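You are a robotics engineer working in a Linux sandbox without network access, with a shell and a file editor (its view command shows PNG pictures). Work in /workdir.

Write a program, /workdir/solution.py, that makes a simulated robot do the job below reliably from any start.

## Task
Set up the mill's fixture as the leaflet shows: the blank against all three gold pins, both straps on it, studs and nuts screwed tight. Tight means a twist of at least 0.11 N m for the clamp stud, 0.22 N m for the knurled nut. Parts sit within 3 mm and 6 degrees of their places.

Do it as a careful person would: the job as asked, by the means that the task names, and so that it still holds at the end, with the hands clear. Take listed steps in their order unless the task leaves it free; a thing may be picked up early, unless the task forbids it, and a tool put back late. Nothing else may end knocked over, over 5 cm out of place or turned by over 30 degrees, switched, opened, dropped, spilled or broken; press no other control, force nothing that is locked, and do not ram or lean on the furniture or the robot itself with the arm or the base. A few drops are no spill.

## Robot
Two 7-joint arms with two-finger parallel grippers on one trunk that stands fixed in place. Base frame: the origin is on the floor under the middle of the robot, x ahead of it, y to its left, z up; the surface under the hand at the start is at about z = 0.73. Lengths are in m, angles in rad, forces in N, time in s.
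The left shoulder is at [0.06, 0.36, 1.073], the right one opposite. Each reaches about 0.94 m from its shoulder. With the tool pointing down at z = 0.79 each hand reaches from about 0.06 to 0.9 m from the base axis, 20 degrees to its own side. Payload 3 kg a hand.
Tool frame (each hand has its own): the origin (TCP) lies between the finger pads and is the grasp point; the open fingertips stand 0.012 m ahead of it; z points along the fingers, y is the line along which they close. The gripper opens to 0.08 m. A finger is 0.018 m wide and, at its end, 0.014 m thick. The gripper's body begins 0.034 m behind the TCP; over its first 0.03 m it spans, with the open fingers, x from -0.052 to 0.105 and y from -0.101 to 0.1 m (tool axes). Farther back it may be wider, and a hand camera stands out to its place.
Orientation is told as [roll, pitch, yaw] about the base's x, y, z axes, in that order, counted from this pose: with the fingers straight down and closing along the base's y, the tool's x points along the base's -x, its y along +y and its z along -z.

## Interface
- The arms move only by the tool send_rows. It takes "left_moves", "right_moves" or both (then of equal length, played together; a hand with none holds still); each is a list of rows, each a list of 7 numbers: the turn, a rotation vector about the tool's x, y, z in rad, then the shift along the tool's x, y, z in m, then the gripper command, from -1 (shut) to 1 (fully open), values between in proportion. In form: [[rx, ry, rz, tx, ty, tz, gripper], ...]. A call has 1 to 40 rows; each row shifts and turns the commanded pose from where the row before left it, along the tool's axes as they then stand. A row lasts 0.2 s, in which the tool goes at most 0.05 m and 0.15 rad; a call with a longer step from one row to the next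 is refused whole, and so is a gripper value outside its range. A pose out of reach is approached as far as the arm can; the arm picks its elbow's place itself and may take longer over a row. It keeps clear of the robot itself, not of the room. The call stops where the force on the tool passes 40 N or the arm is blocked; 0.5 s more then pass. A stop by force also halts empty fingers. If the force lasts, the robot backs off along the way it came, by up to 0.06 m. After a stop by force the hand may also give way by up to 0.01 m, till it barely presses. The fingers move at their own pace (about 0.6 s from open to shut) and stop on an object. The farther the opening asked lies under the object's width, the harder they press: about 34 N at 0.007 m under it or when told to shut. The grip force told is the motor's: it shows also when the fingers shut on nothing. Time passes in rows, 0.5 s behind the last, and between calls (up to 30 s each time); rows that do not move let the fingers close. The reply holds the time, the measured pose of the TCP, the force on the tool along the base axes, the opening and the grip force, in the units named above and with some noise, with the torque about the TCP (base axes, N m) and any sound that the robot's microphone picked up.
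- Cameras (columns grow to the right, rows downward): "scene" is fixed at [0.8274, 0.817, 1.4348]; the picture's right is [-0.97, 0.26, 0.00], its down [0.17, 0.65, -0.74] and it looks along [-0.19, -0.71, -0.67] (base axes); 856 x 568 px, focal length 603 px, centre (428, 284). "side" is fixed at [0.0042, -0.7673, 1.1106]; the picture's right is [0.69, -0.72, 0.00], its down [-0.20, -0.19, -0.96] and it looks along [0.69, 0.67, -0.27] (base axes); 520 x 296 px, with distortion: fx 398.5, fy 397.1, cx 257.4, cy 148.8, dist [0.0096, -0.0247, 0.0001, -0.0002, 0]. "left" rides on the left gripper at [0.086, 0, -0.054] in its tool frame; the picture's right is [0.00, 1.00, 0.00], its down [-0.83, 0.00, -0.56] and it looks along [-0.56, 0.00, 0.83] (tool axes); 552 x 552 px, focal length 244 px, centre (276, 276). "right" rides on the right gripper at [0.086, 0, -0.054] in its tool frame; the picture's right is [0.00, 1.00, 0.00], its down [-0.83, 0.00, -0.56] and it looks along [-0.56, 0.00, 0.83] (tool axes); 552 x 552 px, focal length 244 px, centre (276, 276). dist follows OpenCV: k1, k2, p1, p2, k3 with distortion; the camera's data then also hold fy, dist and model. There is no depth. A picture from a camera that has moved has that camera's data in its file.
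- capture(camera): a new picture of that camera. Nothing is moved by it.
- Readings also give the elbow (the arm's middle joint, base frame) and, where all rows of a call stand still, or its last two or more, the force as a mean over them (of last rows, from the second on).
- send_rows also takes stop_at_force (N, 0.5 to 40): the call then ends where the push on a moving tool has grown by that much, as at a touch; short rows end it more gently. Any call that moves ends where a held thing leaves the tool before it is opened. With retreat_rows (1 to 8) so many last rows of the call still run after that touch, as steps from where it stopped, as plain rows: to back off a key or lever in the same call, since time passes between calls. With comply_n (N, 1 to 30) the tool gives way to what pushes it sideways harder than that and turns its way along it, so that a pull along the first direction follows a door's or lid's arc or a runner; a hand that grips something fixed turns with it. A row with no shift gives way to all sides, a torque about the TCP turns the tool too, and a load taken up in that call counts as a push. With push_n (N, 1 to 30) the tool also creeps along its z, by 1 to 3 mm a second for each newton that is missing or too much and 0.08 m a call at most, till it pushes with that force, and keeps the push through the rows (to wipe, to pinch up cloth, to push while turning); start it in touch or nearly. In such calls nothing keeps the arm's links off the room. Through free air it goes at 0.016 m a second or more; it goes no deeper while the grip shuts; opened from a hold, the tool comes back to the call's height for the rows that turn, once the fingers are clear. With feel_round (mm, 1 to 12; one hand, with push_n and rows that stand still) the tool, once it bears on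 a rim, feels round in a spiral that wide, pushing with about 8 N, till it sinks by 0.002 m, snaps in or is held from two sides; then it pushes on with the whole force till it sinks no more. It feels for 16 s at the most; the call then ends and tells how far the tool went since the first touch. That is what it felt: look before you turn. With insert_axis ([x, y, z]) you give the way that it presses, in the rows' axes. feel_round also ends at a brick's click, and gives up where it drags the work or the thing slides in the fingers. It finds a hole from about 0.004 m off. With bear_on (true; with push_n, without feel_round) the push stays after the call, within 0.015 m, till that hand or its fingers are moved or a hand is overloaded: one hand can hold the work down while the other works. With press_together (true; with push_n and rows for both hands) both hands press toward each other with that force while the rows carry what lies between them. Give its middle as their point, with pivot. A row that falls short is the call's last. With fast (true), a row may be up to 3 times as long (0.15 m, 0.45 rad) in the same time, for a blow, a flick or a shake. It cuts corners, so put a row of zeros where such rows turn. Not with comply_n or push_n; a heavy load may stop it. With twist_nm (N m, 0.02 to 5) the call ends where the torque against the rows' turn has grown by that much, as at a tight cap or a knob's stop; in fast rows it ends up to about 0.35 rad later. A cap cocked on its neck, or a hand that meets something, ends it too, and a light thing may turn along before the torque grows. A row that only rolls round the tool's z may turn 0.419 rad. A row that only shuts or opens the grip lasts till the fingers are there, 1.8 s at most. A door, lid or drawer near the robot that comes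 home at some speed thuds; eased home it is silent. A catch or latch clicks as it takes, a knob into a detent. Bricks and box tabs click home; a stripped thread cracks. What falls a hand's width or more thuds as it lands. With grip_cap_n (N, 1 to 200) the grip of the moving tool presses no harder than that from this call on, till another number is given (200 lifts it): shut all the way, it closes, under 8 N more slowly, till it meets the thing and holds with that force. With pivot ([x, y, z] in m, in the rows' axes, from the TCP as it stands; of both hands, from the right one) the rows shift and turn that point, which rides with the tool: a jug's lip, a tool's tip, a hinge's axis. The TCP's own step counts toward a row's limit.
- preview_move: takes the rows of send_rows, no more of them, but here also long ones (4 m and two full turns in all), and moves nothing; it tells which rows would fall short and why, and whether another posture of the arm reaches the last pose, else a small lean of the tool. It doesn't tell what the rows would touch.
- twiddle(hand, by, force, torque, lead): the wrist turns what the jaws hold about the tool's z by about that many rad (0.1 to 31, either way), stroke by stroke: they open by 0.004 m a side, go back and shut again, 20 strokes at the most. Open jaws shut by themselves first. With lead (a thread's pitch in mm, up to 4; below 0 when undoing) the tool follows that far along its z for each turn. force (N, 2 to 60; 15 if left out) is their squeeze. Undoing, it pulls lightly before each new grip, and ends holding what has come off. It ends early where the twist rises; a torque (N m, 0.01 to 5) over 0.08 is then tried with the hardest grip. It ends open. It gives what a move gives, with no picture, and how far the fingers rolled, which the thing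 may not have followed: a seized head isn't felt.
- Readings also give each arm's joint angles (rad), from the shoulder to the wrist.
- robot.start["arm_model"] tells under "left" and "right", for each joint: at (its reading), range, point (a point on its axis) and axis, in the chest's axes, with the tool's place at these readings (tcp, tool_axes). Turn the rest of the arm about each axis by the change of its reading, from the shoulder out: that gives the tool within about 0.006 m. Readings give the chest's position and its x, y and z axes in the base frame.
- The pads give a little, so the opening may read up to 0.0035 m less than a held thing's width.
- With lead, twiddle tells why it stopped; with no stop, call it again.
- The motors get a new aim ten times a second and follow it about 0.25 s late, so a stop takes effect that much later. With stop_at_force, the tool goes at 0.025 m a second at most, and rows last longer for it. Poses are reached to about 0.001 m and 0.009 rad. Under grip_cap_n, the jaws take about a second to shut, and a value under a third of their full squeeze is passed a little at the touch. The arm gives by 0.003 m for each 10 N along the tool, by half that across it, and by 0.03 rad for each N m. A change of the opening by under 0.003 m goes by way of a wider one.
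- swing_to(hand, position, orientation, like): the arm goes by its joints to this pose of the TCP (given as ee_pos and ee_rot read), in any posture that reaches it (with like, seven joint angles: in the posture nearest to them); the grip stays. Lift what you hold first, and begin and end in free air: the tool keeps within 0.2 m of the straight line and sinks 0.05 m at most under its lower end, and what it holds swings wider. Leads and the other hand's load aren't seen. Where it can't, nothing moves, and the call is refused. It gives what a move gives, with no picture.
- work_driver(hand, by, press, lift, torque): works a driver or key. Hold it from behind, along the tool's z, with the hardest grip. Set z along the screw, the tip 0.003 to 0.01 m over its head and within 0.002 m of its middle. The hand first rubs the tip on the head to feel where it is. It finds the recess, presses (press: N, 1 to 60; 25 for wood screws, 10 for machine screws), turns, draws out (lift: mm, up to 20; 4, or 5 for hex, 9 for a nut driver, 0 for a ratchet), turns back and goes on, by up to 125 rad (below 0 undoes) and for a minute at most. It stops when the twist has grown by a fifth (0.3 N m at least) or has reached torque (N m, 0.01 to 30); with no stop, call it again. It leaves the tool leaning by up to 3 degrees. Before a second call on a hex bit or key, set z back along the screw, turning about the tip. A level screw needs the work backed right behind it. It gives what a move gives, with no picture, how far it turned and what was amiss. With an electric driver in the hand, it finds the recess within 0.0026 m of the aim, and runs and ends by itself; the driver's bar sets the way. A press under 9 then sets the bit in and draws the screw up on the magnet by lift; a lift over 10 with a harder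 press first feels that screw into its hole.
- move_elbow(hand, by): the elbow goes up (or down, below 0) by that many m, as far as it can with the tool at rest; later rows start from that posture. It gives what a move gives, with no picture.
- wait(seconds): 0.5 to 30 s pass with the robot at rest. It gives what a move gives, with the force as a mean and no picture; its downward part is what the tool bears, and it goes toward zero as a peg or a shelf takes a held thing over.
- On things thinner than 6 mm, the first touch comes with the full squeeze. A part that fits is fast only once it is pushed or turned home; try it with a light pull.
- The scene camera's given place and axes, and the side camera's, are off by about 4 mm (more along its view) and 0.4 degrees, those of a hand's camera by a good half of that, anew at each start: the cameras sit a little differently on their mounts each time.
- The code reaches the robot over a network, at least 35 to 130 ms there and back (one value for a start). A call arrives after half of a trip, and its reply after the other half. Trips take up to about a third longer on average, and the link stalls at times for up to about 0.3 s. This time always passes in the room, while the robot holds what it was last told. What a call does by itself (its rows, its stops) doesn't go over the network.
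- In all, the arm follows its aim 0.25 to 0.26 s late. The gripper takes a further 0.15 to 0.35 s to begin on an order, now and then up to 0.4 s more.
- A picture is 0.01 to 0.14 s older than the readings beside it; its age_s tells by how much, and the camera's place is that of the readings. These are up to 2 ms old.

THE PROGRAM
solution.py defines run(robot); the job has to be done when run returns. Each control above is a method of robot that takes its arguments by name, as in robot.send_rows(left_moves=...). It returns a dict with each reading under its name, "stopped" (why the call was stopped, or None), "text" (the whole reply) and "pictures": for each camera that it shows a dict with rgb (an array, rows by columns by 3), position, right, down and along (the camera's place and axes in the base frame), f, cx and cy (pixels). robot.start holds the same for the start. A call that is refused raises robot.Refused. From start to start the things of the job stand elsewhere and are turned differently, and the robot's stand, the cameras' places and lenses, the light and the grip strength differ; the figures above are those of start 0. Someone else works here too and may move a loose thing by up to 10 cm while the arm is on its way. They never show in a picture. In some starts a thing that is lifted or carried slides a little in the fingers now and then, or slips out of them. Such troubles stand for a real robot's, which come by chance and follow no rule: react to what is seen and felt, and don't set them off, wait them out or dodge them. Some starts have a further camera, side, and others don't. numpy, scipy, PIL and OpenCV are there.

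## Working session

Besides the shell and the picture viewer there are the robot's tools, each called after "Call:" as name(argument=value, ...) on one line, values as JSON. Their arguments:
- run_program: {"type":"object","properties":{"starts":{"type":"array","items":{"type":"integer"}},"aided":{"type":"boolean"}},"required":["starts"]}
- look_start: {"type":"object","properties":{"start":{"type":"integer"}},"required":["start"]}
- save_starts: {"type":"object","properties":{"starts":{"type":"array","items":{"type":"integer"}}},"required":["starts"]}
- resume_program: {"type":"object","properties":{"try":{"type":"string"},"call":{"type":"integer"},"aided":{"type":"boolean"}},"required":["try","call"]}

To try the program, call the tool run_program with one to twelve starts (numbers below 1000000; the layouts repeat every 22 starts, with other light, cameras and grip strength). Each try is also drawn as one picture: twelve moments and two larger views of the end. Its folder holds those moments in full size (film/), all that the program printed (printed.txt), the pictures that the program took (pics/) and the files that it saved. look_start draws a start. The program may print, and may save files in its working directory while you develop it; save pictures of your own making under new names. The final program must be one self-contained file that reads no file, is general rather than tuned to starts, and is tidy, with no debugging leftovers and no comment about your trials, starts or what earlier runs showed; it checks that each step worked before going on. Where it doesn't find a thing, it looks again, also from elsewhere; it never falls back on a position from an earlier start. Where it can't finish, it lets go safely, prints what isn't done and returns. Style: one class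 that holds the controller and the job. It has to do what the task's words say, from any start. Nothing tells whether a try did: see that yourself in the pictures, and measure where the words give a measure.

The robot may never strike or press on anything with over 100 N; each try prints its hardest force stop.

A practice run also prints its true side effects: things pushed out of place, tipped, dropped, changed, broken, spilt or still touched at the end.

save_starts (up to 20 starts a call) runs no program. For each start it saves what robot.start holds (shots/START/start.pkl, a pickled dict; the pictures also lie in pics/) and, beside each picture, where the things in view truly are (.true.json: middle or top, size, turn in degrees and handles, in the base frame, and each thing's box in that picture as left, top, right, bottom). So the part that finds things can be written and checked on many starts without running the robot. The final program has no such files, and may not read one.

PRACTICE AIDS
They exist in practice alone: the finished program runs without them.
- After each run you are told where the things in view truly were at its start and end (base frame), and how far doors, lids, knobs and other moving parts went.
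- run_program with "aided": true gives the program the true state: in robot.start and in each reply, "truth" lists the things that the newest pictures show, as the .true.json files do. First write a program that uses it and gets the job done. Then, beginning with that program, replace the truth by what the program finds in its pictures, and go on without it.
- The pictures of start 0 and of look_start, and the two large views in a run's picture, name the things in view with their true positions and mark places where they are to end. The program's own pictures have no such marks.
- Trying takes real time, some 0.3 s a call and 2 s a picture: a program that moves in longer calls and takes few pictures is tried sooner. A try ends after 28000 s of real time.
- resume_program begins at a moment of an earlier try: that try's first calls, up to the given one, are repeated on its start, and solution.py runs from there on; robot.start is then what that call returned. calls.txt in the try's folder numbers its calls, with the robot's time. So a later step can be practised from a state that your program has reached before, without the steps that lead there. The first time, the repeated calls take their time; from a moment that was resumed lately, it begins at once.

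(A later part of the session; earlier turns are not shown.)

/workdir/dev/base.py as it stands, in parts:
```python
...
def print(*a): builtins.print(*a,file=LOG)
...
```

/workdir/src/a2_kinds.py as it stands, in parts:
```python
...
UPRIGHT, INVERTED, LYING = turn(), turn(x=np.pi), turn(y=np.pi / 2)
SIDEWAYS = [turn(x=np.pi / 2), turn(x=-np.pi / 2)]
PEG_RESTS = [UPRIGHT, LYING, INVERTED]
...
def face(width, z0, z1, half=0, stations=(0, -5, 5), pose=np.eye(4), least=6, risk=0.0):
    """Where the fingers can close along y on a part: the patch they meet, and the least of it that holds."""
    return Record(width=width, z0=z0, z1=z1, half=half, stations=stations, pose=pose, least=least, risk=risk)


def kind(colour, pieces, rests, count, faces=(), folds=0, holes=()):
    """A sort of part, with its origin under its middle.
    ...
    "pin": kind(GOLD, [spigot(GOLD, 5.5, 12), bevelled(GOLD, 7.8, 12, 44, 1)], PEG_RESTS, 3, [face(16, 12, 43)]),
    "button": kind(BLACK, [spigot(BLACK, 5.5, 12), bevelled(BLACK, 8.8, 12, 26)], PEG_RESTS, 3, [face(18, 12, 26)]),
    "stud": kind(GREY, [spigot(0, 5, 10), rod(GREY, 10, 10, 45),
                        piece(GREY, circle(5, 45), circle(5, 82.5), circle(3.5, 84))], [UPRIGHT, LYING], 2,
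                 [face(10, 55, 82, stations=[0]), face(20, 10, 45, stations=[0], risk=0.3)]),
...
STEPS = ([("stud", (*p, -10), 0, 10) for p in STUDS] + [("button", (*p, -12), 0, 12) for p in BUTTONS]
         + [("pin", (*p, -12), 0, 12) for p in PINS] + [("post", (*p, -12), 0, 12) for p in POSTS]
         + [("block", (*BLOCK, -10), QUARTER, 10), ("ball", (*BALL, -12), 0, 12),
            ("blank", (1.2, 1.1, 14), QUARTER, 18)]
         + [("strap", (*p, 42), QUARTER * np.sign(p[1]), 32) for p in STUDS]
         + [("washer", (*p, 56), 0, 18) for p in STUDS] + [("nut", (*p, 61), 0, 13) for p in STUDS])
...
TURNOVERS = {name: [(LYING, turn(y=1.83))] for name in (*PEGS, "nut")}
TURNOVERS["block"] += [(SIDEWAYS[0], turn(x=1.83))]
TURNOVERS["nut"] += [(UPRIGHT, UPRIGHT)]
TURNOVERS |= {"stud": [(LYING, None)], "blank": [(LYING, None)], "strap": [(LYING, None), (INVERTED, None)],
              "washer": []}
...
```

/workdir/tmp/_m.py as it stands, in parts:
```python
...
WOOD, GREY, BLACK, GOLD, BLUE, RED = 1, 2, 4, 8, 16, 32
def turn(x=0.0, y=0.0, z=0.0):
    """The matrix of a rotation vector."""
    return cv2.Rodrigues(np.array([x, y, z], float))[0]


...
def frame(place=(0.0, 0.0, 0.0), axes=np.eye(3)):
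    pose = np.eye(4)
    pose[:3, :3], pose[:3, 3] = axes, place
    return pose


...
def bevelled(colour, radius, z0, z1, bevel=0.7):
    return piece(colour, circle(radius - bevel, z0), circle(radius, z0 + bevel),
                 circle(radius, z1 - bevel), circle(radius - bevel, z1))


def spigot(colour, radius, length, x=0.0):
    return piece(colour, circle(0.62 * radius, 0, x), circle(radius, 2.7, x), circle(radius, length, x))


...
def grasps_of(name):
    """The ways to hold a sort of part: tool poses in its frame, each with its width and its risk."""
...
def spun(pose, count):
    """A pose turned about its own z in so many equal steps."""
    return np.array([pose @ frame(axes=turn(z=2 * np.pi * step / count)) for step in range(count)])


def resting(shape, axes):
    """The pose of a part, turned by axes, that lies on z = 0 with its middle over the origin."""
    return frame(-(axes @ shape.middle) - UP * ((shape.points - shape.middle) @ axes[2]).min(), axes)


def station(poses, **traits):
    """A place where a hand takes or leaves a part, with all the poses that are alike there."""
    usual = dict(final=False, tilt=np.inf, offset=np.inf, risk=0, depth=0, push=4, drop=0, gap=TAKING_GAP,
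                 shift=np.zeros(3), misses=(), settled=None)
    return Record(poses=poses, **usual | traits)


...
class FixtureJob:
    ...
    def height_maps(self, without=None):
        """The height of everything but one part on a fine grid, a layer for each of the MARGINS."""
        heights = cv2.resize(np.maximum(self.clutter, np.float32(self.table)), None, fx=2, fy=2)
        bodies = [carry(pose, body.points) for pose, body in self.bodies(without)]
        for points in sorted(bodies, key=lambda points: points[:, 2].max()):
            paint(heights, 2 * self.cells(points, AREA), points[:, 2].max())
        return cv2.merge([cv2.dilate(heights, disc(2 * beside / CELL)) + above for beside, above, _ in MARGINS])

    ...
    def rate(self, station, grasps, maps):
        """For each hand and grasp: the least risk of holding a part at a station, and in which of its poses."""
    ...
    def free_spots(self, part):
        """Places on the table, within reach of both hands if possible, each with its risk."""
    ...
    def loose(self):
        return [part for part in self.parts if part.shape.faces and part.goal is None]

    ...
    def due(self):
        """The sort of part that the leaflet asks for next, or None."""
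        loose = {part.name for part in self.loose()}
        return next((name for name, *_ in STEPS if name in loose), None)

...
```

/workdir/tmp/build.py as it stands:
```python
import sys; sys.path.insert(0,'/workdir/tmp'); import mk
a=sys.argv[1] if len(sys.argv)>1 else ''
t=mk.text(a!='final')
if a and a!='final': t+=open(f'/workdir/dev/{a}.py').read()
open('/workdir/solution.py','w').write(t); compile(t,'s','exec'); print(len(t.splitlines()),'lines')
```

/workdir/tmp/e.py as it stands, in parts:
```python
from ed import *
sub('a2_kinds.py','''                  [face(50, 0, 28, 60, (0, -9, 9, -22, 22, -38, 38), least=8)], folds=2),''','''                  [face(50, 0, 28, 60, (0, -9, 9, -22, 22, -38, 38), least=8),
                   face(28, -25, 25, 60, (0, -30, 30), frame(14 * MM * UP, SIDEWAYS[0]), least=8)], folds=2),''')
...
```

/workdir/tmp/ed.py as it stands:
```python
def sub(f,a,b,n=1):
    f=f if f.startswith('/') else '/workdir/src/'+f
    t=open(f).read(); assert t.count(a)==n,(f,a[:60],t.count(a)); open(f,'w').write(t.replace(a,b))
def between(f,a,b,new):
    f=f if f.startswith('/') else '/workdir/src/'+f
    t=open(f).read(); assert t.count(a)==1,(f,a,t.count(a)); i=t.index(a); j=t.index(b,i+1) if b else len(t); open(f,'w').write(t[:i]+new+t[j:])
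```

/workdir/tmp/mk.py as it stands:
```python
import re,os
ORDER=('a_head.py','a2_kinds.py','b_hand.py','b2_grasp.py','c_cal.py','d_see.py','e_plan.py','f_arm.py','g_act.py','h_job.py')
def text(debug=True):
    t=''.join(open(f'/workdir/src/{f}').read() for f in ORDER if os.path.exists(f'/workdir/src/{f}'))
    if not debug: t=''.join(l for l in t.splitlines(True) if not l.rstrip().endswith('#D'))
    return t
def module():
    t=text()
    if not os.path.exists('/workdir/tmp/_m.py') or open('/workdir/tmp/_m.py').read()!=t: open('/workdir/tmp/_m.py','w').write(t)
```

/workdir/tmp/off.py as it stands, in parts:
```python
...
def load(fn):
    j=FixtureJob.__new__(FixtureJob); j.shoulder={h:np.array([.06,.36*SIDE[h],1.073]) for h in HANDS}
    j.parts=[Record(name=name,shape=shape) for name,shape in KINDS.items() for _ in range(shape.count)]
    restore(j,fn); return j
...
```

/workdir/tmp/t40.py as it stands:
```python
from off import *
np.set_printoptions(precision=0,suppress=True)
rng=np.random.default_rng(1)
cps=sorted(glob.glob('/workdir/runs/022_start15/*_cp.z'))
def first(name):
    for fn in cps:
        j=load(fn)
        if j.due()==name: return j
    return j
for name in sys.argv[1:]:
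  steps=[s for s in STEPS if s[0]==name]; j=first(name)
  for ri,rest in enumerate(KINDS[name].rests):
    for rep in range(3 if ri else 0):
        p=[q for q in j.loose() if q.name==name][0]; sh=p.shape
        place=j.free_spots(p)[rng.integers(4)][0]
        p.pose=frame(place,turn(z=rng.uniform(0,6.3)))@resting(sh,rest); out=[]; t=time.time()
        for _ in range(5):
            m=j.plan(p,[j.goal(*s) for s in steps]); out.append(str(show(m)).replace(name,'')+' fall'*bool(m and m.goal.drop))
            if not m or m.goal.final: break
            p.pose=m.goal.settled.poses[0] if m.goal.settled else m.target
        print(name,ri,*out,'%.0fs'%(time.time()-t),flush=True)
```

```bash
cd /workdir/tmp && export OMP_NUM_THREADS=1 OPENBLAS_NUM_THREADS=1 && cp -r ../src src_023a && python - <<'E'
from ed import *
sub('a2_kinds.py','''    "button": kind(BLACK, [spigot(BLACK, 5.5, 12), bevelled(BLACK, 8.8, 12, 26)], PEG_RESTS, 3, [face(18, 12, 26)]),
''','''    "button": kind(BLACK, [spigot(BLACK, 5.5, 12), bevelled(BLACK, 8.8, 12, 26)], PEG_RESTS, 3,
                   [face(18, 12, 26), face(11, 3, 12, stations=[0], risk=1.0)]),
''')
sub('a2_kinds.py','''TURNOVERS["block"] += [(SIDEWAYS[0], turn(x=1.83))]''','''TURNOVERS["block"] += [(SIDEWAYS[0], turn(x=1.83)), (INVERTED, None)]''')
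sub('a2_kinds.py','''"strap": [(LYING, None), (INVERTED, None)],''','''"strap": [(LYING, None), (INVERTED, None), (SIDEWAYS[1], None)],''')
E
timeout 550 python t40.py button block strap
```

```text
button 1 >RELAY:l 6.1/1.3 w18 t0/0 :l 3.2/1.6 w18 t52/38 fall 6s
button 1 >RELAY:l 6.6/1.3 w18 t27/27 :l 3.2/1.6 w18 t52/38 fall 5s
button 1 >RELAY:l 6.1/1.3 w18 t0/0 :l 3.2/1.6 w18 t52/38 fall 6s
button 2 >RELAY:l 8.3/2.5 w11 t52/23 fall :l 3.2/1.6 w18 t52/38 fall 6s
button 2 >RELAY:l 8.3/2.5 w11 t52/23 fall :l 3.2/1.6 w18 t52/38 fall 6s
button 2 >RELAY:l 8.3/2.5 w11 t52/23 fall :l 3.2/1.6 w18 t52/38 fall 6s
block 1 >RELAY:l 7.0/1.3 w42 t15/15 >RELAY:r 3.9/1.7 w42 t52/38 :l 0.2/0.2 w42 t0/0 7s
block 1 None 12s
block 1 >RELAY:l 4.6/1.7 w42 t52/38 :l 0.2/0.2 w42 t0/0 2s
block 2 >RELAY:r 3.4/1.3 w22 t60/30 :l 0.2/0.2 w42 t0/0 2s
block 2 >RELAY:l 4.7/1.2 w22 t15/15 :l 2.1/1.6 w22 t60/30 6s
block 2 >RELAY:r 3.4/1.1 w22 t52/38 :l 0.2/0.2 w42 t0/0 2s
block 3 >RELAY:r 6.5/1.3 w22 t38/37 fall :l 2.1/1.6 w22 t60/30 5s
block 3 >RELAY:l 7.4/1.9 w22 t38/37 fall :l 2.1/1.6 w22 t60/30 5s
block 3 >RELAY:l 8.6/1.3 w22 t0/0 >RELAY:l 5.8/1.4 w22 t52/38 :l 2.1/1.6 w22 t60/30 9s
strap 1 >RELAY:l 8.8/1.6 w30 t0/0 >RELAY:r 6.0/1.5 w30 t38/52 :r 1.2/0.7 w30 t60/30 7s
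strap 1 >RELAY:l 8.9/1.6 w30 t0/0 >RELAY:r 6.0/1.5 w30 t38/52 :r 1.2/0.7 w30 t60/30 6s
strap 1 >RELAY:l 8.9/1.6 w30 t0/0 >RELAY:r 6.0/1.5 w30 t38/52 :r 1.2/0.7 w30 t60/30 6s
strap 2 >RELAY:l 4.9/2.3 w14 t38/52 :r 1.1/0.7 w30 t60/30 3s
strap 2 None 8s
strap 2 >RELAY:l 4.9/2.3 w14 t38/52 :r 1.1/0.7 w30 t60/30 4s
strap 3 >RELAY:l 6.5/1.0 w14 t0/0 >RELAY:r 4.3/1.6 w14 t30/60 :r 1.1/0.7 w30 t60/30 7s
strap 3 >RELAY:r 6.3/1.8 w14 t30/60 :r 1.1/0.7 w30 t60/30 3s
strap 3 >RELAY:l 6.5/0.9 w14 t0/0 >RELAY:r 4.3/1.6 w14 t30/60 :r 1.1/0.7 w30 t60/30 8s
strap 4 >RELAY:l 3.8/1.3 w30 t38/38 :r 1.1/0.7 w30 t60/30 4s
strap 4 >RELAY:r 3.9/1.3 w30 t38/38 :l 1.2/0.7 w30 t60/30 4s
strap 4 :l 1.2/0.7 w30 t60/30 0s
```

```bash
cd /workdir/tmp && export OMP_NUM_THREADS=1 OPENBLAS_NUM_THREADS=1 && cat > t41.py <<'E'
from off import *
np.set_printoptions(precision=2,suppress=True)
rng=np.random.default_rng(1)
cps=sorted(glob.glob('/workdir/runs/022_start15/*_cp.z'))
def first(name):
    for fn in cps:
        j=load(fn)
        if j.due()==name: return j
for name,ri in (('block',1),('strap',2)):
    j=first(name); steps=[s for s in STEPS if s[0]==name]
    p=[q for q in j.loose() if q.name==name][0]; sh=p.shape
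    for k in range(4):
      place=j.free_spots(p)[k][0]; out=[]
      for yaw in np.arange(0,6.2,0.8):
        p.pose=frame(place,turn(z=yaw))@resting(sh,sh.rests[ri])
        maps=j.height_maps(p); src=station(spun(p.pose,sh.folds),gap=4); r=j.rate(src,grasps_of(name),maps)[0]
        n=np.isfinite(r).sum()
        out.append(n)
      print(name,place,out,flush=True)
E
timeout 550 python t41.py
```

```text
block [ 0.5  -0.06  0.73] [np.int64(22), np.int64(64), np.int64(158), np.int64(181), np.int64(1), np.int64(146), np.int64(192), np.int64(180)]
block [0.49 0.02 0.73] [np.int64(0), np.int64(115), np.int64(136), np.int64(91), np.int64(0), np.int64(180), np.int64(166), np.int64(126)]
block [0.49 0.11 0.73] [np.int64(0), np.int64(104), np.int64(138), np.int64(91), np.int64(0), np.int64(144), np.int64(152), np.int64(126)]
block [ 0.49 -0.22  0.73] [np.int64(155), np.int64(209), np.int64(288), np.int64(197), np.int64(124), np.int64(212), np.int64(282), np.int64(190)]
strap [ 0.51 -0.2   0.73] [np.int64(121), np.int64(138), np.int64(77), np.int64(121), np.int64(130), np.int64(124), np.int64(101), np.int64(120)]
strap [ 0.51 -0.12  0.73] [np.int64(126), np.int64(114), np.int64(66), np.int64(85), np.int64(128), np.int64(113), np.int64(61), np.int64(77)]
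strap [ 0.58 -0.15  0.73] [np.int64(72), np.int64(100), np.int64(65), np.int64(93), np.int64(72), np.int64(99), np.int64(84), np.int64(53)]
strap [ 0.5  -0.04  0.73] [np.int64(116), np.int64(134), np.int64(23), np.int64(79), np.int64(118), np.int64(81), np.int64(19), np.int64(78)]
```

```bash
cd /workdir/tmp && export OMP_NUM_THREADS=1 OPENBLAS_NUM_THREADS=1 && python -c "import mk; mk.module()" && timeout 570 python t11.py $(seq 0 21) 2>&1 | awk '{n=gsub(/RELAY/,"RELAY"); d=gsub(/DRAG/,"DRAG"); f=gsub(/FAIL/,"FAIL"); print $1,$2,"relays",n,"drags",d,"fail",f}'
```

```text
0 15s relays 4 drags 1 fail 0
1 3s relays 1 drags 0 fail 0
2 6s relays 2 drags 0 fail 0
3 11s relays 2 drags 0 fail 0
4 6s relays 2 drags 0 fail 0
5 3s relays 2 drags 0 fail 0
6 11s relays 4 drags 0 fail 0
7 14s relays 4 drags 0 fail 0
8 8s relays 3 drags 0 fail 0
9 5s relays 0 drags 0 fail 0
10 3s relays 1 drags 0 fail 0
11 5s relays 0 drags 0 fail 0
12 9s relays 2 drags 0 fail 0
13 9s relays 3 drags 0 fail 0
14 6s relays 2 drags 0 fail 0
15 11s relays 2 drags 0 fail 0
16 7s relays 0 drags 0 fail 0
17 5s relays 1 drags 0 fail 0
18 6s relays 0 drags 0 fail 0
19 9s relays 1 drags 0 fail 0
20 6s relays 1 drags 0 fail 0
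21 12s relays 1 drags 1 fail 0
```

```bash
cd /workdir && python tmp/build.py && rm -rf tmp/src_023a && cp -r src tmp/src_023 && du -sh runs && df -h /workdir | tail -1
```

```text
1715 lines
3.3G	runs
/dev/vda        252G  4.8G   77G   6% /
```

Call:
run_program(starts=[7,12,13,15,18,20,22,23,43,28,25,24])

```text
start 7: the program ran to its end; ended at 1785 s after 822 calls; force stops 0; side effects: none; picture: runs/023_start7/film.png
truly, at the start (base frame, m): rest button middle [0.651, 0.295, 0.739], turned 1.0 degrees; locating pin middle [0.616, 0.548, 0.752], turned -153.0 degrees; rest button middle [0.778, 0.348, 0.743], turned 24.0 degrees; locating pin middle [0.63, 0.454, 0.76], turned -90.0 degrees; rest button middle [0.501, 0.542, 0.743], turned -169.0 degrees; locating pin middle [0.63, 0.406, 0.76], turned -90.0 degrees; datum ball middle [0.471, 0.237, 0.755], turned -137.0 degrees; setting block middle [0.795, -0.2, 0.741], turned -134.0 degrees; flat blank middle [0.543, -0.047, 0.744], turned 169.0 degrees; heel post middle [0.53, 0.439, 0.757], turned -179.0 degrees; toe strap middle [0.631, -0.301, 0.737], turned -162.0 degrees; thick washer middle [0.73, -0.093, 0.752], turned -90.0 degrees; heel post middle [0.559, 0.215, 0.757], turned -17.0 degrees; toe strap middle [0.509, -0.342, 0.737], turned -48.0 degrees; thick washer middle [0.73, -0.139, 0.752], turned -90.0 degrees; clamp stud middle [0.682, 0.502, 0.782], turned -90.0 degrees
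truly, at the end (base frame, m): rest button middle [0.665, 0.082, 0.791], turned -139.0 degrees; locating pin middle [0.699, 0.1, 0.8], turned 101.0 degrees; rest button middle [0.651, 0.178, 0.791], turned -40.0 degrees; locating pin middle [0.681, 0.199, 0.8], turned -101.0 degrees; rest button middle [0.679, 0.178, 0.791], turned 143.0 degrees; locating pin middle [0.699, 0.16, 0.8], turned -62.0 degrees; datum ball middle [0.613, 0.205, 0.803], turned -158.0 degrees; setting block middle [0.613, 0.058, 0.796], turned 90.0 degrees; flat blank middle [0.666, 0.131, 0.818], turned 90.0 degrees; heel post middle [0.665, 0.003, 0.805], turned 98.0 degrees; toe strap middle [0.665, 0.037, 0.839], turned -90.0 degrees; heel post middle [0.665, 0.257, 0.805], turned 56.0 degrees; toe strap middle [0.664, 0.224, 0.839], turned 90.0 degrees; thick washer middle [0.665, 0.037, 0.848], turned -48.0 degrees; clamp stud middle [0.665, 0.223, 0.822], turned 40.0 degrees; knurled nut middle [0.665, 0.037, 0.861], turned 63.0 degrees
The fixture is set up.

start 12: the program ran to its end; ended at 1332 s after 625 calls; force stops 0; side effects: none; picture: runs/023_start12/film.png
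truly, at the start (base frame, m): rest button middle [0.676, 0.441, 0.743], turned -146.0 degrees; locating pin middle [0.619, 0.472, 0.752], turned 107.0 degrees; rest button middle [0.518, 0.278, 0.743], turned -119.0 degrees; locating pin middle [0.68, 0.354, 0.76], turned -90.0 degrees; rest button middle [0.578, 0.145, 0.743], turned -90.0 degrees; locating pin middle [0.68, 0.306, 0.76], turned -90.0 degrees; datum ball middle [0.547, 0.068, 0.755], turned 81.0 degrees; setting block middle [0.881, -0.496, 0.746], turned -91.0 degrees; flat blank middle [0.605, -0.195, 0.744], turned 99.0 degrees; heel post middle [0.517, 0.371, 0.757], turned 17.0 degrees; toe strap middle [0.686, -0.333, 0.737], turned 38.0 degrees; thick washer middle [0.78, -0.193, 0.752], turned -90.0 degrees; heel post middle [0.557, 0.426, 0.74], turned 90.0 degrees; toe strap middle [0.656, -0.468, 0.737], turned -42.0 degrees; thick washer middle [0.78, -0.239, 0.752], turned -90.0 degrees; clamp stud middle [0.732, 0.402, 0.782], turned -90.0 degrees
truly, at the end (base frame, m): locating pin middle [0.749, 0.0, 0.8], turned 37.0 degrees; rest button middle [0.715, -0.018, 0.791], turned 6.0 degrees; locating pin middle [0.749, 0.06, 0.8], turned -62.0 degrees; rest button middle [0.729, 0.078, 0.791], turned -95.0 degrees; locating pin middle [0.731, 0.1, 0.801], turned -101.0 degrees; datum ball middle [0.663, 0.105, 0.803], turned 94.0 degrees; setting block middle [0.663, -0.042, 0.796], turned -90.0 degrees; flat blank middle [0.716, 0.032, 0.818], turned 90.0 degrees; heel post middle [0.715, 0.157, 0.805], turned 97.0 degrees; toe strap middle [0.715, -0.061, 0.839], turned -90.0 degrees; thick washer middle [0.715, 0.123, 0.848], turned -94.0 degrees; heel post middle [0.715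, -0.097, 0.805], turned 69.0 degrees; toe strap middle [0.716, 0.123, 0.839], turned 90.0 degrees; thick washer middle [0.715, -0.063, 0.848], turned -93.0 degrees; clamp stud middle [0.715, -0.063, 0.822], turned 21.0 degrees; knurled nut middle [0.715, -0.063, 0.861], turned 83.0 degrees
The fixture is set up.

start 13: the program ran to its end; ended at 845 s after 385 calls; force stops 0; side effects: none; picture: runs/023_start13/film.png
truly, at the start (base frame, m): rest button middle [0.8, 0.288, 0.743], turned 6.0 degrees; locating pin middle [0.68, 0.402, 0.76], turned -90.0 degrees; rest button middle [0.659, 0.455, 0.743], turned 101.0 degrees; locating pin middle [0.68, 0.354, 0.76], turned -90.0 degrees; rest button middle [0.571, 0.218, 0.743], turned -54.0 degrees; locating pin middle [0.676, 0.215, 0.752], turned 109.0 degrees; datum ball middle [0.811, 0.137, 0.755], turned 105.0 degrees; setting block middle [0.853, -0.205, 0.741], turned -128.0 degrees; flat blank middle [0.573, -0.159, 0.744], turned 16.0 degrees; heel post middle [0.576, 0.122, 0.757], turned 35.0 degrees; toe strap middle [0.6, -0.296, 0.737], turned 20.0 degrees; thick washer middle [0.78, -0.193, 0.752], turned -90.0 degrees; heel post middle [0.617, 0.464, 0.757], turned -112.0 degrees; toe strap middle [0.599, -0.433, 0.737], turned 160.0 degrees; thick washer middle [0.78, -0.239, 0.752], turned -90.0 degrees; clamp stud middle [0.732, 0.402, 0.782], turned -90.0 degrees
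truly, at the end (base frame, m): rest button middle [0.715, -0.018, 0.791], turned 6.0 degrees; locating pin middle [0.749, 0.06, 0.8], turned -64.0 degrees; locating pin middle [0.731, 0.098, 0.8], turned -90.0 degrees; rest button middle [0.701, 0.078, 0.791], turned 6.0 degrees; locating pin middle [0.748, 0.0, 0.8], turned 27.0 degrees; datum ball middle [0.854, 0.137, 0.739], turned 90.0 degrees; setting block middle [0.663, -0.042, 0.796], turned -90.0 degrees; flat blank middle [0.573, -0.159, 0.744], turned 16.0 degrees; heel post middle [0.715, -0.097, 0.805], turned 24.0 degrees; toe strap middle [0.6, -0.296, 0.737], turned 20.0 degrees; thick washer middle [0.78, -0.193, 0.752], turned -90.0 degrees; heel post middle [0.715, 0.157, 0.805], turned -149.0 degrees; toe strap middle [0.599, -0.433, 0.737], turned 160.0 degrees; thick washer middle [0.78, -0.239, 0.752], turned -90.0 degrees; clamp stud middle [0.715, 0.123, 0.822], turned 26.0 degrees; knurled nut middle [0.78, -0.291, 0.752], turned -89.0 degrees
Not finished: no grip takes a ball to its place. Still loose: blank, strap, strap, nut, nut, ball, washer, washer.

start 15: the program ran to its end; ended at 1280 s after 603 calls; force stops 0; side effects: none; picture: runs/023_start15/film.png
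truly, at the start (base frame, m): rest button middle [0.559, 0.163, 0.743], turned -19.0 degrees; locating pin middle [0.68, 0.542, 0.752], turned 44.0 degrees; rest button middle [0.684, 0.246, 0.743], turned 49.0 degrees; locating pin middle [0.63, 0.404, 0.76], turned -90.0 degrees; rest button middle [0.783, 0.436, 0.743], turned 15.0 degrees; locating pin middle [0.63, 0.356, 0.76], turned -90.0 degrees; datum ball middle [0.492, 0.217, 0.755], turned 71.0 degrees; setting block middle [0.792, -0.158, 0.746], turned -42.0 degrees; flat blank middle [0.583, -0.131, 0.744], turned 48.0 degrees; heel post middle [0.525, 0.405, 0.757], turned -126.0 degrees; toe strap middle [0.632, -0.298, 0.737], turned -12.0 degrees; thick washer middle [0.73, -0.143, 0.752], turned -90.0 degrees; heel post middle [0.581, 0.239, 0.74], turned -179.0 degrees; toe strap middle [0.507, -0.302, 0.737], turned 26.0 degrees; thick washer middle [0.732, -0.213, 0.744], turned -87.0 degrees; clamp stud middle [0.682, 0.452, 0.782], turned -90.0 degrees
truly, at the end (base frame, m): rest button middle [0.665, 0.032, 0.791], turned 62.0 degrees; locating pin middle [0.681, 0.149, 0.8], turned 14.0 degrees; locating pin middle [0.699, 0.11, 0.8], turned -72.0 degrees; rest button middle [0.679, 0.128, 0.791], turned -5.0 degrees; locating pin middle [0.699, 0.05, 0.8], turned -153.0 degrees; datum ball middle [0.613, 0.155, 0.803], turned 10.0 degrees; setting block middle [0.613, 0.008, 0.796], turned 90.0 degrees; flat blank middle [0.666, 0.081, 0.818], turned 90.0 degrees; heel post middle [0.665, -0.047, 0.805], turned 142.0 degrees; toe strap middle [0.665, 0.175, 0.839], turned 90.0 degrees; thick washer middle [0.665, 0.173, 0.848], turned -85.0 degrees; heel post middle [0.665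, 0.207, 0.805], turned -121.0 degrees; toe strap middle [0.665, -0.014, 0.839], turned -90.0 degrees; thick washer middle [0.665, -0.013, 0.848], turned -102.0 degrees; clamp stud middle [0.665, -0.013, 0.822], turned 10.0 degrees; knurled nut middle [0.665, 0.173, 0.861], turned 27.0 degrees
The fixture is set up.

start 18: the program ran to its end; ended at 1234 s after 572 calls; force stops 0; side effects: none; picture: runs/023_start18/film.png
truly, at the start (base frame, m): rest button middle [0.687, 0.278, 0.743], turned 69.0 degrees; locating pin middle [0.58, 0.452, 0.76], turned -90.0 degrees; rest button middle [0.441, 0.309, 0.743], turned 163.0 degrees; locating pin middle [0.58, 0.404, 0.76], turned -90.0 degrees; rest button middle [0.466, 0.383, 0.743], turned 134.0 degrees; locating pin middle [0.509, 0.26, 0.752], turned 9.0 degrees; datum ball middle [0.784, 0.32, 0.755], turned 69.0 degrees; setting block middle [0.616, -0.199, 0.746], turned 48.0 degrees; flat blank middle [0.48, -0.045, 0.744], turned -34.0 degrees; heel post middle [0.431, 0.514, 0.757], turned -46.0 degrees; toe strap middle [0.489, -0.165, 0.737], turned -21.0 degrees; thick washer middle [0.68, -0.143, 0.752], turned -90.0 degrees; heel post middle [0.762, 0.116, 0.757], turned 41.0 degrees; toe strap middle [0.571, -0.37, 0.737], turned -87.0 degrees; thick washer middle [0.68, -0.189, 0.752], turned -90.0 degrees; clamp stud middle [0.632, 0.452, 0.782], turned -90.0 degrees
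truly, at the end (base frame, m): rest button middle [0.615, 0.032, 0.791], turned 91.0 degrees; locating pin middle [0.649, 0.11, 0.8], turned -69.0 degrees; rest button middle [0.601, 0.128, 0.791], turned 94.0 degrees; locating pin middle [0.649, 0.05, 0.8], turned -153.0 degrees; rest button middle [0.629, 0.128, 0.791], turned 102.0 degrees; locating pin middle [0.631, 0.149, 0.8], turned 14.0 degrees; datum ball middle [0.563, 0.155, 0.803], turned 42.0 degrees; setting block middle [0.563, 0.008, 0.796], turned 90.0 degrees; flat blank middle [0.616, 0.081, 0.818], turned -90.0 degrees; heel post middle [0.615, -0.047, 0.805], turned -154.0 degrees; toe strap middle [0.615, -0.012, 0.839], turned -90.0 degrees; thick washer middle [0.615, -0.013, 0.848], turned -77.0 degrees; heel post middle [0.615, 0.207, 0.805], turned -5.0 degrees; toe strap middle [0.615, 0.173, 0.839], turned 90.0 degrees; thick washer middle [0.615, 0.173, 0.848], turned -35.0 degrees; clamp stud middle [0.615, 0.173, 0.822], turned 43.0 degrees
The fixture is set up.

start 20: the program ran to its end; ended at 1216 s after 582 calls; force stops 0; side effects: none; picture: runs/023_start20/film.png
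truly, at the start (base frame, m): rest button middle [0.943, 0.386, 0.743], turned 108.0 degrees; locating pin middle [0.776, 0.603, 0.752], turned 54.0 degrees; rest button middle [0.828, 0.533, 0.743], turned -105.0 degrees; locating pin middle [0.68, 0.454, 0.76], turned -90.0 degrees; rest button middle [0.664, 0.293, 0.743], turned -91.0 degrees; locating pin middle [0.68, 0.406, 0.76], turned -90.0 degrees; datum ball middle [0.55, 0.391, 0.755], turned 19.0 degrees; setting block middle [0.718, -0.185, 0.746], turned 129.0 degrees; flat blank middle [0.68, -0.088, 0.744], turned -151.0 degrees; heel post middle [0.582, 0.273, 0.757], turned 132.0 degrees; toe strap middle [0.62, -0.209, 0.737], turned -177.0 degrees; thick washer middle [0.78, -0.093, 0.752], turned -90.0 degrees; heel post middle [0.845, 0.353, 0.757], turned 146.0 degrees; toe strap middle [0.608, -0.326, 0.737], turned 62.0 degrees; thick washer middle [0.777, -0.163, 0.744], turned -88.0 degrees; clamp stud middle [0.732, 0.502, 0.782], turned -90.0 degrees
truly, at the end (base frame, m): rest button middle [0.701, 0.178, 0.791], turned -164.0 degrees; locating pin middle [0.749, 0.1, 0.8], turned -46.0 degrees; rest button middle [0.729, 0.178, 0.791], turned -21.0 degrees; locating pin middle [0.749, 0.16, 0.8], turned -78.0 degrees; rest button middle [0.715, 0.082, 0.791], turned -47.0 degrees; locating pin middle [0.731, 0.199, 0.8], turned -109.0 degrees; datum ball middle [0.663, 0.205, 0.803], turned 33.0 degrees; setting block middle [0.663, 0.058, 0.796], turned -90.0 degrees; flat blank middle [0.716, 0.131, 0.818], turned -90.0 degrees; heel post middle [0.715, 0.257, 0.805], turned -104.0 degrees; toe strap middle [0.716, 0.224, 0.839], turned 90.0 degrees; thick washer middle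 [0.715, 0.223, 0.848], turned -134.0 degrees; heel post middle [0.715, 0.003, 0.805], turned 180.0 degrees; toe strap middle [0.714, 0.037, 0.839], turned -90.0 degrees; thick washer middle [0.715, 0.037, 0.848], turned -53.0 degrees; clamp stud middle [0.715, 0.037, 0.822], turned 28.0 degrees
The fixture is set up.

start 22: the program ran to its end; ended at 1381 s after 645 calls; force stops 0; side effects: none; picture: runs/023_start22/film.png
truly, at the start (base frame, m): rest button middle [0.514, 0.111, 0.743], turned 119.0 degrees; locating pin middle [0.56, 0.381, 0.738], turned -90.0 degrees; rest button middle [0.641, 0.494, 0.743], turned 75.0 degrees; locating pin middle [0.68, 0.354, 0.76], turned -90.0 degrees; rest button middle [0.78, 0.306, 0.743], turned -44.0 degrees; locating pin middle [0.623, 0.168, 0.752], turned -102.0 degrees; datum ball middle [0.825, 0.377, 0.755], turned -145.0 degrees; setting block middle [0.866, -0.13, 0.746], turned -122.0 degrees; flat blank middle [0.587, -0.131, 0.744], turned -172.0 degrees; heel post middle [0.789, 0.474, 0.757], turned -24.0 degrees; toe strap middle [0.568, -0.32, 0.737], turned -178.0 degrees; thick washer middle [0.78, -0.193, 0.752], turned -90.0 degrees; heel post middle [0.605, -0.049, 0.757], turned 176.0 degrees; toe strap middle [0.614, -0.469, 0.737], turned -129.0 degrees; thick washer middle [0.784, -0.262, 0.744], turned -90.0 degrees; clamp stud middle [0.732, 0.402, 0.782], turned -90.0 degrees
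truly, at the end (base frame, m): rest button middle [0.701, 0.078, 0.791], turned 21.0 degrees; locating pin middle [0.749, 0.06, 0.8], turned -39.0 degrees; rest button middle [0.715, -0.018, 0.791], turned 72.0 degrees; locating pin middle [0.731, 0.1, 0.8], turned -81.0 degrees; locating pin middle [0.749, 0.0, 0.8], turned 115.0 degrees; datum ball middle [0.663, 0.105, 0.803], turned -141.0 degrees; setting block middle [0.663, -0.042, 0.796], turned -90.0 degrees; flat blank middle [0.715, 0.032, 0.818], turned 90.0 degrees; heel post middle [0.715, -0.097, 0.805], turned -86.0 degrees; toe strap middle [0.715, -0.063, 0.839], turned -90.0 degrees; thick washer middle [0.715, 0.123, 0.848], turned -96.0 degrees; heel post middle [0.715, 0.157, 0.805], turned 125.0 degrees; toe strap middle [0.715, 0.124, 0.839], turned 90.0 degrees; thick washer middle [0.715, -0.063, 0.848], turned -85.0 degrees; clamp stud middle [0.715, -0.063, 0.822], turned 39.0 degrees; knurled nut middle [0.715, -0.063, 0.861], turned 58.0 degrees
The fixture is set up.

start 23: the program ran to its end; ended at 1291 s after 606 calls; force stops 0; side effects: none; picture: runs/023_start23/film.png
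truly, at the start (base frame, m): rest button middle [0.615, 0.315, 0.743], turned -68.0 degrees; locating pin middle [0.58, 0.252, 0.76], turned -90.0 degrees; rest button middle [0.439, -0.115, 0.743], turned -96.0 degrees; locating pin middle [0.58, 0.204, 0.76], turned -90.0 degrees; rest button middle [0.678, 0.171, 0.743], turned -81.0 degrees; locating pin middle [0.461, 0.035, 0.752], turned 16.0 degrees; datum ball middle [0.58, 0.376, 0.755], turned -9.0 degrees; setting block middle [0.59, -0.542, 0.746], turned -169.0 degrees; flat blank middle [0.498, -0.305, 0.744], turned 117.0 degrees; heel post middle [0.443, 0.183, 0.757], turned 110.0 degrees; toe strap middle [0.547, -0.419, 0.737], turned 180.0 degrees; thick washer middle [0.68, -0.343, 0.752], turned -90.0 degrees; heel post middle [0.658, 0.044, 0.757], turned 145.0 degrees; toe strap middle [0.473, -0.518, 0.737], turned 55.0 degrees; thick washer middle [0.68, -0.389, 0.752], turned -90.0 degrees; clamp stud middle [0.632, 0.252, 0.782], turned -90.0 degrees
truly, at the end (base frame, m): locating pin middle [0.649, -0.15, 0.8], turned -138.0 degrees; rest button middle [0.601, -0.072, 0.791], turned -95.0 degrees; locating pin middle [0.631, -0.051, 0.8], turned -101.0 degrees; rest button middle [0.615, -0.168, 0.791], turned -128.0 degrees; locating pin middle [0.649, -0.09, 0.8], turned 15.0 degrees; datum ball middle [0.563, -0.045, 0.803], turned -92.0 degrees; setting block middle [0.563, -0.192, 0.796], turned 90.0 degrees; flat blank middle [0.616, -0.118, 0.818], turned -90.0 degrees; heel post middle [0.615, -0.247, 0.805], turned 83.0 degrees; toe strap middle [0.614, -0.213, 0.839], turned -90.0 degrees; thick washer middle [0.615, -0.213, 0.848], turned -102.0 degrees; heel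 post middle [0.615, 0.007, 0.805], turned 133.0 degrees; toe strap middle [0.615, -0.027, 0.839], turned 90.0 degrees; thick washer middle [0.615, -0.027, 0.848], turned -68.0 degrees; clamp stud middle [0.615, -0.027, 0.822], turned 26.0 degrees; knurled nut middle [0.615, -0.027, 0.861], turned -16.0 degrees
The fixture is set up.

start 43: the program ran to its end; ended at 1258 s after 583 calls; force stops 0; side effects: none; picture: runs/023_start43/film.png
truly, at the start (base frame, m): rest button middle [0.58, 0.283, 0.743], turned -137.0 degrees; locating pin middle [0.49, 0.369, 0.752], turned -3.0 degrees; rest button middle [0.763, 0.544, 0.743], turned -11.0 degrees; locating pin middle [0.63, 0.454, 0.76], turned -90.0 degrees; rest button middle [0.645, 0.594, 0.743], turned -130.0 degrees; locating pin middle [0.681, 0.294, 0.752], turned 88.0 degrees; datum ball middle [0.568, 0.58, 0.755], turned 10.0 degrees; setting block middle [0.767, 0.018, 0.746], turned -117.0 degrees; flat blank middle [0.536, -0.017, 0.744], turned 51.0 degrees; heel post middle [0.507, 0.121, 0.757], turned 46.0 degrees; toe strap middle [0.578, -0.152, 0.737], turned -12.0 degrees; thick washer middle [0.73, -0.093, 0.752], turned -90.0 degrees; heel post middle [0.536, 0.335, 0.757], turned -13.0 degrees; toe strap middle [0.554, -0.239, 0.737], turned -150.0 degrees; thick washer middle [0.734, -0.155, 0.749], turned -92.0 degrees; clamp stud middle [0.682, 0.502, 0.782], turned -90.0 degrees
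truly, at the end (base frame, m): rest button middle [0.679, 0.178, 0.791], turned -147.0 degrees; locating pin middle [0.699, 0.16, 0.8], turned -40.0 degrees; rest button middle [0.665, 0.082, 0.791], turned 51.0 degrees; locating pin middle [0.681, 0.2, 0.8], turned -100.0 degrees; rest button middle [0.651, 0.178, 0.791], turned 78.0 degrees; locating pin middle [0.699, 0.1, 0.8], turned 79.0 degrees; datum ball middle [0.613, 0.205, 0.803], turned -23.0 degrees; setting block middle [0.613, 0.058, 0.796], turned -90.0 degrees; flat blank middle [0.666, 0.132, 0.818], turned 90.0 degrees; heel post middle [0.665, 0.258, 0.805], turned 145.0 degrees; toe strap middle [0.664, 0.222, 0.839], turned 90.0 degrees; thick washer middle [0.665, 0.223, 0.848], turned 57.0 degrees; heel post middle [0.665, 0.003, 0.805], turned -77.0 degrees; toe strap middle [0.666, 0.038, 0.839], turned -90.0 degrees; thick washer middle [0.665, 0.037, 0.848], turned -124.0 degrees; clamp stud middle [0.665, 0.037, 0.822], turned 7.0 degrees
The fixture is set up.

start 28: the program ran to its end; ended at 1677 s after 803 calls; force stops 0; side effects: none; picture: runs/023_start28/film.png
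truly, at the start (base frame, m): rest button middle [0.818, 0.442, 0.743], turned -88.0 degrees; locating pin middle [0.537, 0.448, 0.752], turned -112.0 degrees; rest button middle [0.517, 0.284, 0.743], turned -61.0 degrees; locating pin middle [0.68, 0.354, 0.76], turned -90.0 degrees; rest button middle [0.589, 0.299, 0.743], turned -171.0 degrees; locating pin middle [0.68, 0.306, 0.76], turned -90.0 degrees; datum ball middle [0.698, 0.193, 0.755], turned 115.0 degrees; setting block middle [0.845, -0.178, 0.741], turned -119.0 degrees; flat blank middle [0.588, -0.073, 0.744], turned 141.0 degrees; heel post middle [0.773, 0.417, 0.757], turned -95.0 degrees; toe strap middle [0.553, -0.2, 0.737], turned -84.0 degrees; thick washer middle [0.78, -0.193, 0.752], turned -90.0 degrees; heel post middle [0.838, 0.201, 0.757], turned -139.0 degrees; toe strap middle [0.716, -0.457, 0.737], turned -17.0 degrees; thick washer middle [0.78, -0.239, 0.752], turned -90.0 degrees; clamp stud middle [0.732, 0.402, 0.782], turned -90.0 degrees
truly, at the end (base frame, m): rest button middle [0.729, 0.078, 0.791], turned -131.0 degrees; locating pin middle [0.749, 0.0, 0.8], turned 154.0 degrees; rest button middle [0.715, -0.018, 0.791], turned -70.0 degrees; locating pin middle [0.749, 0.06, 0.8], turned -63.0 degrees; rest button middle [0.701, 0.078, 0.791], turned 112.0 degrees; locating pin middle [0.731, 0.099, 0.8], turned -110.0 degrees; datum ball middle [0.663, 0.105, 0.803], turned -65.0 degrees; setting block middle [0.663, -0.042, 0.796], turned -90.0 degrees; flat blank middle [0.716, 0.031, 0.818], turned 90.0 degrees; heel post middle [0.715, -0.097, 0.805], turned -154.0 degrees; toe strap middle [0.714, 0.123, 0.839], turned 90.0 degrees; thick washer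 middle [0.715, -0.063, 0.848], turned -101.0 degrees; heel post middle [0.715, 0.157, 0.805], turned -171.0 degrees; toe strap middle [0.715, -0.064, 0.839], turned -90.0 degrees; thick washer middle [0.652, -0.123, 0.732], turned -84.0 degrees; clamp stud middle [0.715, -0.063, 0.822], turned 29.0 degrees
Not finished: a washer does not go into its place. Still loose: nut, nut, washer.

start 25: the program ran to its end; ended at 1314 s after 633 calls; force stops 0; side effects: none; picture: runs/023_start25/film.png
truly, at the start (base frame, m): rest button middle [0.739, 0.384, 0.739], turned -90.0 degrees; locating pin middle [0.509, 0.455, 0.752], turned -115.0 degrees; rest button middle [0.621, 0.191, 0.743], turned -58.0 degrees; locating pin middle [0.63, 0.354, 0.76], turned -90.0 degrees; rest button middle [0.522, 0.146, 0.743], turned -152.0 degrees; locating pin middle [0.63, 0.306, 0.76], turned -90.0 degrees; datum ball middle [0.47, 0.121, 0.755], turned 11.0 degrees; setting block middle [0.891, -0.247, 0.746], turned 157.0 degrees; flat blank middle [0.514, -0.085, 0.744], turned 78.0 degrees; heel post middle [0.737, 0.294, 0.757], turned -154.0 degrees; toe strap middle [0.548, -0.277, 0.737], turned 148.0 degrees; thick washer middle [0.73, -0.193, 0.752], turned -90.0 degrees; heel post middle [0.468, 0.37, 0.757], turned -107.0 degrees; toe strap middle [0.548, -0.398, 0.737], turned -144.0 degrees; thick washer middle [0.732, -0.262, 0.744], turned -89.0 degrees; clamp stud middle [0.682, 0.402, 0.782], turned -90.0 degrees
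truly, at the end (base frame, m): rest button middle [0.665, -0.018, 0.791], turned -132.0 degrees; locating pin middle [0.699, 0.0, 0.8], turned 83.0 degrees; rest button middle [0.651, 0.078, 0.791], turned 94.0 degrees; locating pin middle [0.699, 0.06, 0.8], turned -77.0 degrees; rest button middle [0.679, 0.078, 0.791], turned 36.0 degrees; locating pin middle [0.681, 0.1, 0.8], turned -122.0 degrees; datum ball middle [0.613, 0.105, 0.803], turned -16.0 degrees; setting block middle [0.613, -0.042, 0.796], turned 90.0 degrees; flat blank middle [0.666, 0.032, 0.818], turned 90.0 degrees; heel post middle [0.665, 0.157, 0.805], turned -163.0 degrees; toe strap middle [0.666, 0.122, 0.839], turned 90.0 degrees; thick washer middle [0.665, -0.063, 0.848], turned -94.0 degrees; heel post middle [0.665, -0.097, 0.805], turned 160.0 degrees; toe strap middle [0.666, -0.063, 0.839], turned -90.0 degrees; thick washer middle [0.665, 0.123, 0.848], turned -74.0 degrees; clamp stud middle [0.665, -0.063, 0.822], turned 11.0 degrees
The fixture is set up.

start 24: the program ran to its end; ended at 1236 s after 592 calls; force stops 0; side effects: none; picture: runs/023_start24/film.png
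truly, at the start (base frame, m): rest button middle [0.579, 0.225, 0.743], turned -41.0 degrees; locating pin middle [0.509, 0.34, 0.752], turned -111.0 degrees; rest button middle [0.551, 0.176, 0.743], turned 95.0 degrees; locating pin middle [0.63, 0.404, 0.76], turned -90.0 degrees; rest button middle [0.784, 0.384, 0.743], turned -113.0 degrees; locating pin middle [0.605, 0.27, 0.752], turned 73.0 degrees; datum ball middle [0.64, 0.526, 0.739], turned 179.0 degrees; setting block middle [0.698, -0.409, 0.746], turned -47.0 degrees; flat blank middle [0.517, -0.024, 0.744], turned 132.0 degrees; heel post middle [0.529, 0.477, 0.757], turned 35.0 degrees; toe strap middle [0.511, -0.236, 0.737], turned 3.0 degrees; thick washer middle [0.73, -0.142, 0.752], turned -93.0 degrees; heel post middle [0.717, 0.263, 0.757], turned -40.0 degrees; toe strap middle [0.563, -0.427, 0.737], turned 110.0 degrees; thick washer middle [0.729, -0.188, 0.752], turned -84.0 degrees; clamp stud middle [0.682, 0.452, 0.782], turned -90.0 degrees
truly, at the end (base frame, m): rest button middle [0.679, 0.128, 0.791], turned 28.0 degrees; locating pin middle [0.699, 0.05, 0.8], turned 101.0 degrees; rest button middle [0.651, 0.128, 0.791], turned -44.0 degrees; locating pin middle [0.681, 0.149, 0.8], turned -94.0 degrees; rest button middle [0.665, 0.033, 0.791], turned -18.0 degrees; locating pin middle [0.699, 0.11, 0.8], turned 115.0 degrees; datum ball middle [0.613, 0.155, 0.803], turned 106.0 degrees; setting block middle [0.613, 0.008, 0.796], turned 90.0 degrees; flat blank middle [0.666, 0.081, 0.818], turned 90.0 degrees; heel post middle [0.665, -0.047, 0.805], turned -55.0 degrees; toe strap middle [0.664, 0.175, 0.839], turned 90.0 degrees; heel post middle [0.665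, 0.207, 0.805], turned -34.0 degrees; toe strap middle [0.665, -0.013, 0.839], turned -90.0 degrees; thick washer middle [0.665, -0.013, 0.848], turned -54.0 degrees; clamp stud middle [0.665, -0.013, 0.822], turned 25.0 degrees; knurled nut middle [0.665, -0.013, 0.861], turned -95.0 degrees
The fixture is set up.
```

```bash
cd /workdir && for s in 7 12 13 15 18 20 22 23 43 28 25 24; do echo "== $s"; grep -E "LOST|SLID|RESEAT|DRAG|SET DOWN|TROUBLE|swung" runs/023_start$s/log.txt | cut -c1-150 | head -20; done; cat tmp/L
```

```text
== 7
  41   71.0    67    2 swung right [-0.4  -0.54  0.01  2.66  0.01  1.02 -0.4 ]
 184  410.6   459   27 held button edges 0.09 0.61 shift [-6.98  0.01 10.86] turn 17.18 w 10.40 SLID
 199  445.1   488   31 swung right [-0.39 -0.54  0.    2.66  0.    1.02 -0.39]
 216  488.9   523   35 swung right [-0.4  -0.54  0.    2.66  0.    1.02 -0.39]
 303  688.0   702   58 held button edges 0.25 0.72 shift [ 5.83 -0.01  0.9 ] turn 6.73 w 9.80 SLID
== 12
  43   72.1    75    2 swung right [-0.4  -0.54  0.01  2.66  0.01  1.02 -0.39]
 383  768.5   861   47 LOST strap
 398  809.1   909   51 LOST strap
 566 1190.8  1357   71 swung right [-0.39 -0.54  0.    2.65 -0.    1.02 -0.39]
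== 13
 213  482.8   543   22 held pin edges 0.26 0.73 shift [ 1.21  0.06 13.39] turn 0.62 w 14.50 SLID
 213  482.8   543   22 SET DOWN pin [547.5  -62.5  730.34]
 384  835.5   909   45 DRAG ball None
 384  835.5   909   45 TROUBLE no grip takes a ball to its place
== 15
  41   73.7    71    2 swung right [-0.4  -0.54  0.01  2.65  0.    1.03 -0.39]
 166  385.2   442   32 swung left [-0.39 -0.54  0.01  2.66  0.    1.02 -0.39]
 285  621.7   678   43 swung right [-0.39 -0.54  0.    2.66 -0.    1.02 -0.39]
 544 1135.5  1291   60 swung right [-0.39 -0.54  0.    2.65  0.    1.03 -0.39]
== 18
  41   71.1    73    2 swung right [-0.41 -0.54  0.01  2.66  0.01  1.02 -0.4 ]
 429  882.5   968   38 held nut edges 0.03 0.59 shift [-1.02 -0.02  3.95] turn 0.29 w 33.40 SLID
 429  882.5   968   38 SET DOWN nut [455.   215.   731.11]
 431  890.4   980   38 held nut edges -0.01 0.66 shift [ 0.25  0.03 -4.09] turn 0.01 w 33.40 SLID
== 20
  43   71.2    70    2 swung right [-0.4  -0.54  0.01  2.66  0.01  1.02 -0.4 ]
 294  595.7   654   24 swung left [-0.39 -0.54  0.01  2.66  0.    1.02 -0.39]
 430  856.7   950   30 swung right [-0.39 -0.54  0.    2.66  0.    1.02 -0.39]
== 22
 342  723.2   776   49 DRAG block ('right', np.float64(6.091352886220016), 32, array([  9.57, -23.1 ,   0.  ]))
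 586 1236.2  1357   67 swung right [-0.4  -0.54  0.01  2.66  0.01  1.02 -0.4 ]
== 23
  41   70.5    73    2 swung right [-0.4  -0.54  0.01  2.66  0.    1.02 -0.4 ]
  61  125.5   169   18 held stud edges 0.13 0.43 shift [ 2.87 -0.03  6.94] turn 0.07 w 9.40 SLID
  61  125.5   169   18 SET DOWN stud [614.86   7.05 780.47]
== 43
 281  587.4   676   51 DRAG block ('left', np.float64(5.844145419365039), 46, array([ 31.82, -31.82,   0.  ]))
== 28
  59  128.0   178   23 held stud edges 0.28 0.57 shift [1.99 0.05 9.03] turn 4.16 w 9.40 SLID
  59  128.0   178   23 SET DOWN stud [715.39 156.91 780.99]
 418  860.5   939   46 held ball edges 0.44 0.67 shift [ 5.   -0.   -3.95] turn 9.26 w 16.70 SLID
 418  860.5   939   46 SET DOWN ball [547.5   62.5  730.99]
 554 1121.8  1216   55 LOST washer
 570 1152.6  1243   56 LOST washer
 578 1167.3  1258   57 DRAG washer ('right', np.float64(0.31586904987377107), 26, array([-17.68, -17.68,   0.  ]))
 591 1196.3  1285   59 DRAG washer ('right', np.float64(0.3183861907011982), 26, array([ -9.57, -23.1 ,   0.  ]))
 604 1225.3  1311   60 DRAG washer ('right', np.float64(0.921822776607085), 26, array([-31.82, -31.82,   0.  ]))
 617 1253.7  1336   62 DRAG washer ('right', np.float64(1.2206810788325155), 26, array([-17.22, -41.57,   0.  ]))
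 630 1282.8  1359   64 DRAG washer ('right', np.float64(1.5193723403410928), 26, array([-17.22, -41.57,   0.  ]))
 644 1312.4  1386   67 DRAG washer ('right', np.float64(1.5191666605625853), 26, array([-17.22, -41.57,   0.  ]))
 657 1342.5  1412   69 DRAG washer ('right', np.float64(1.5195491961074463), 26, array([-17.22, -41.57,   0.  ]))
 670 1372.9  1439   71 DRAG washer ('right', np.float64(1.5195201978807091), 26, array([-17.22, -41.57,   0.  ]))
 683 1402.1  1466   73 DRAG washer ('right', np.float64(1.5199292042487906), 26, array([-17.22, -41.57,   0.  ]))
 696 1431.5  1494   75 DRAG washer ('right', np.float64(1.5195216079529406), 26, array([-17.22, -41.57,   0.  ]))
 710 1462.8  1523   78 DRAG washer ('right', np.float64(1.82148624555305), 26, array([-17.22, -41.57,   0.  ]))
 723 1493.1  1554   80 DRAG washer ('right', np.float64(1.8215823151905708), 26, array([-17.22, -41.57,   0.  ]))
 736 1522.2  1580   82 DRAG washer ('right', np.float64(1.8215231163044354), 26, array([-17.22, -41.57,   0.  ]))
 749 1551.7  1606   84 DRAG washer ('right', np.float64(1.823793948819846), 26, array([-17.22, -41.57,   0.  ]))
== 25
  42   71.2    74    2 swung right [-0.4  -0.54  0.01  2.66  0.01  1.02 -0.4 ]
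 188  413.1   456   27 swung right [-0.39 -0.54  0.    2.65  0.    1.02 -0.39]
 486  965.3  1028   46 LOST nut
== 24
  41   69.8    73    2 swung right [-0.4  -0.54  0.01  2.66  0.01  1.03 -0.39]
 161  352.2   396   21 swung left [-0.4  -0.54  0.    2.66  0.01  1.02 -0.4 ]
#!/bin/bash
# L run [from-pattern] : condensed log
grep -v -E "  travel|\.\. send_rows \{'(stop_at_force|twist_nm)[^}]*\} \| stopped in row [0-9]+ \([a-z]+ hand\): the (force on the tool changed|torque grew)" /workdir/runs/$1/log.txt | awk '{ $3=""; $4=""; print }' | sed -E 's/stopped in row.*(changed by|grew by).*/STOP/; s/  +/ /g' | sed -n "/${2:-.}/,\$p" | cut -c1-${W:-170}
```

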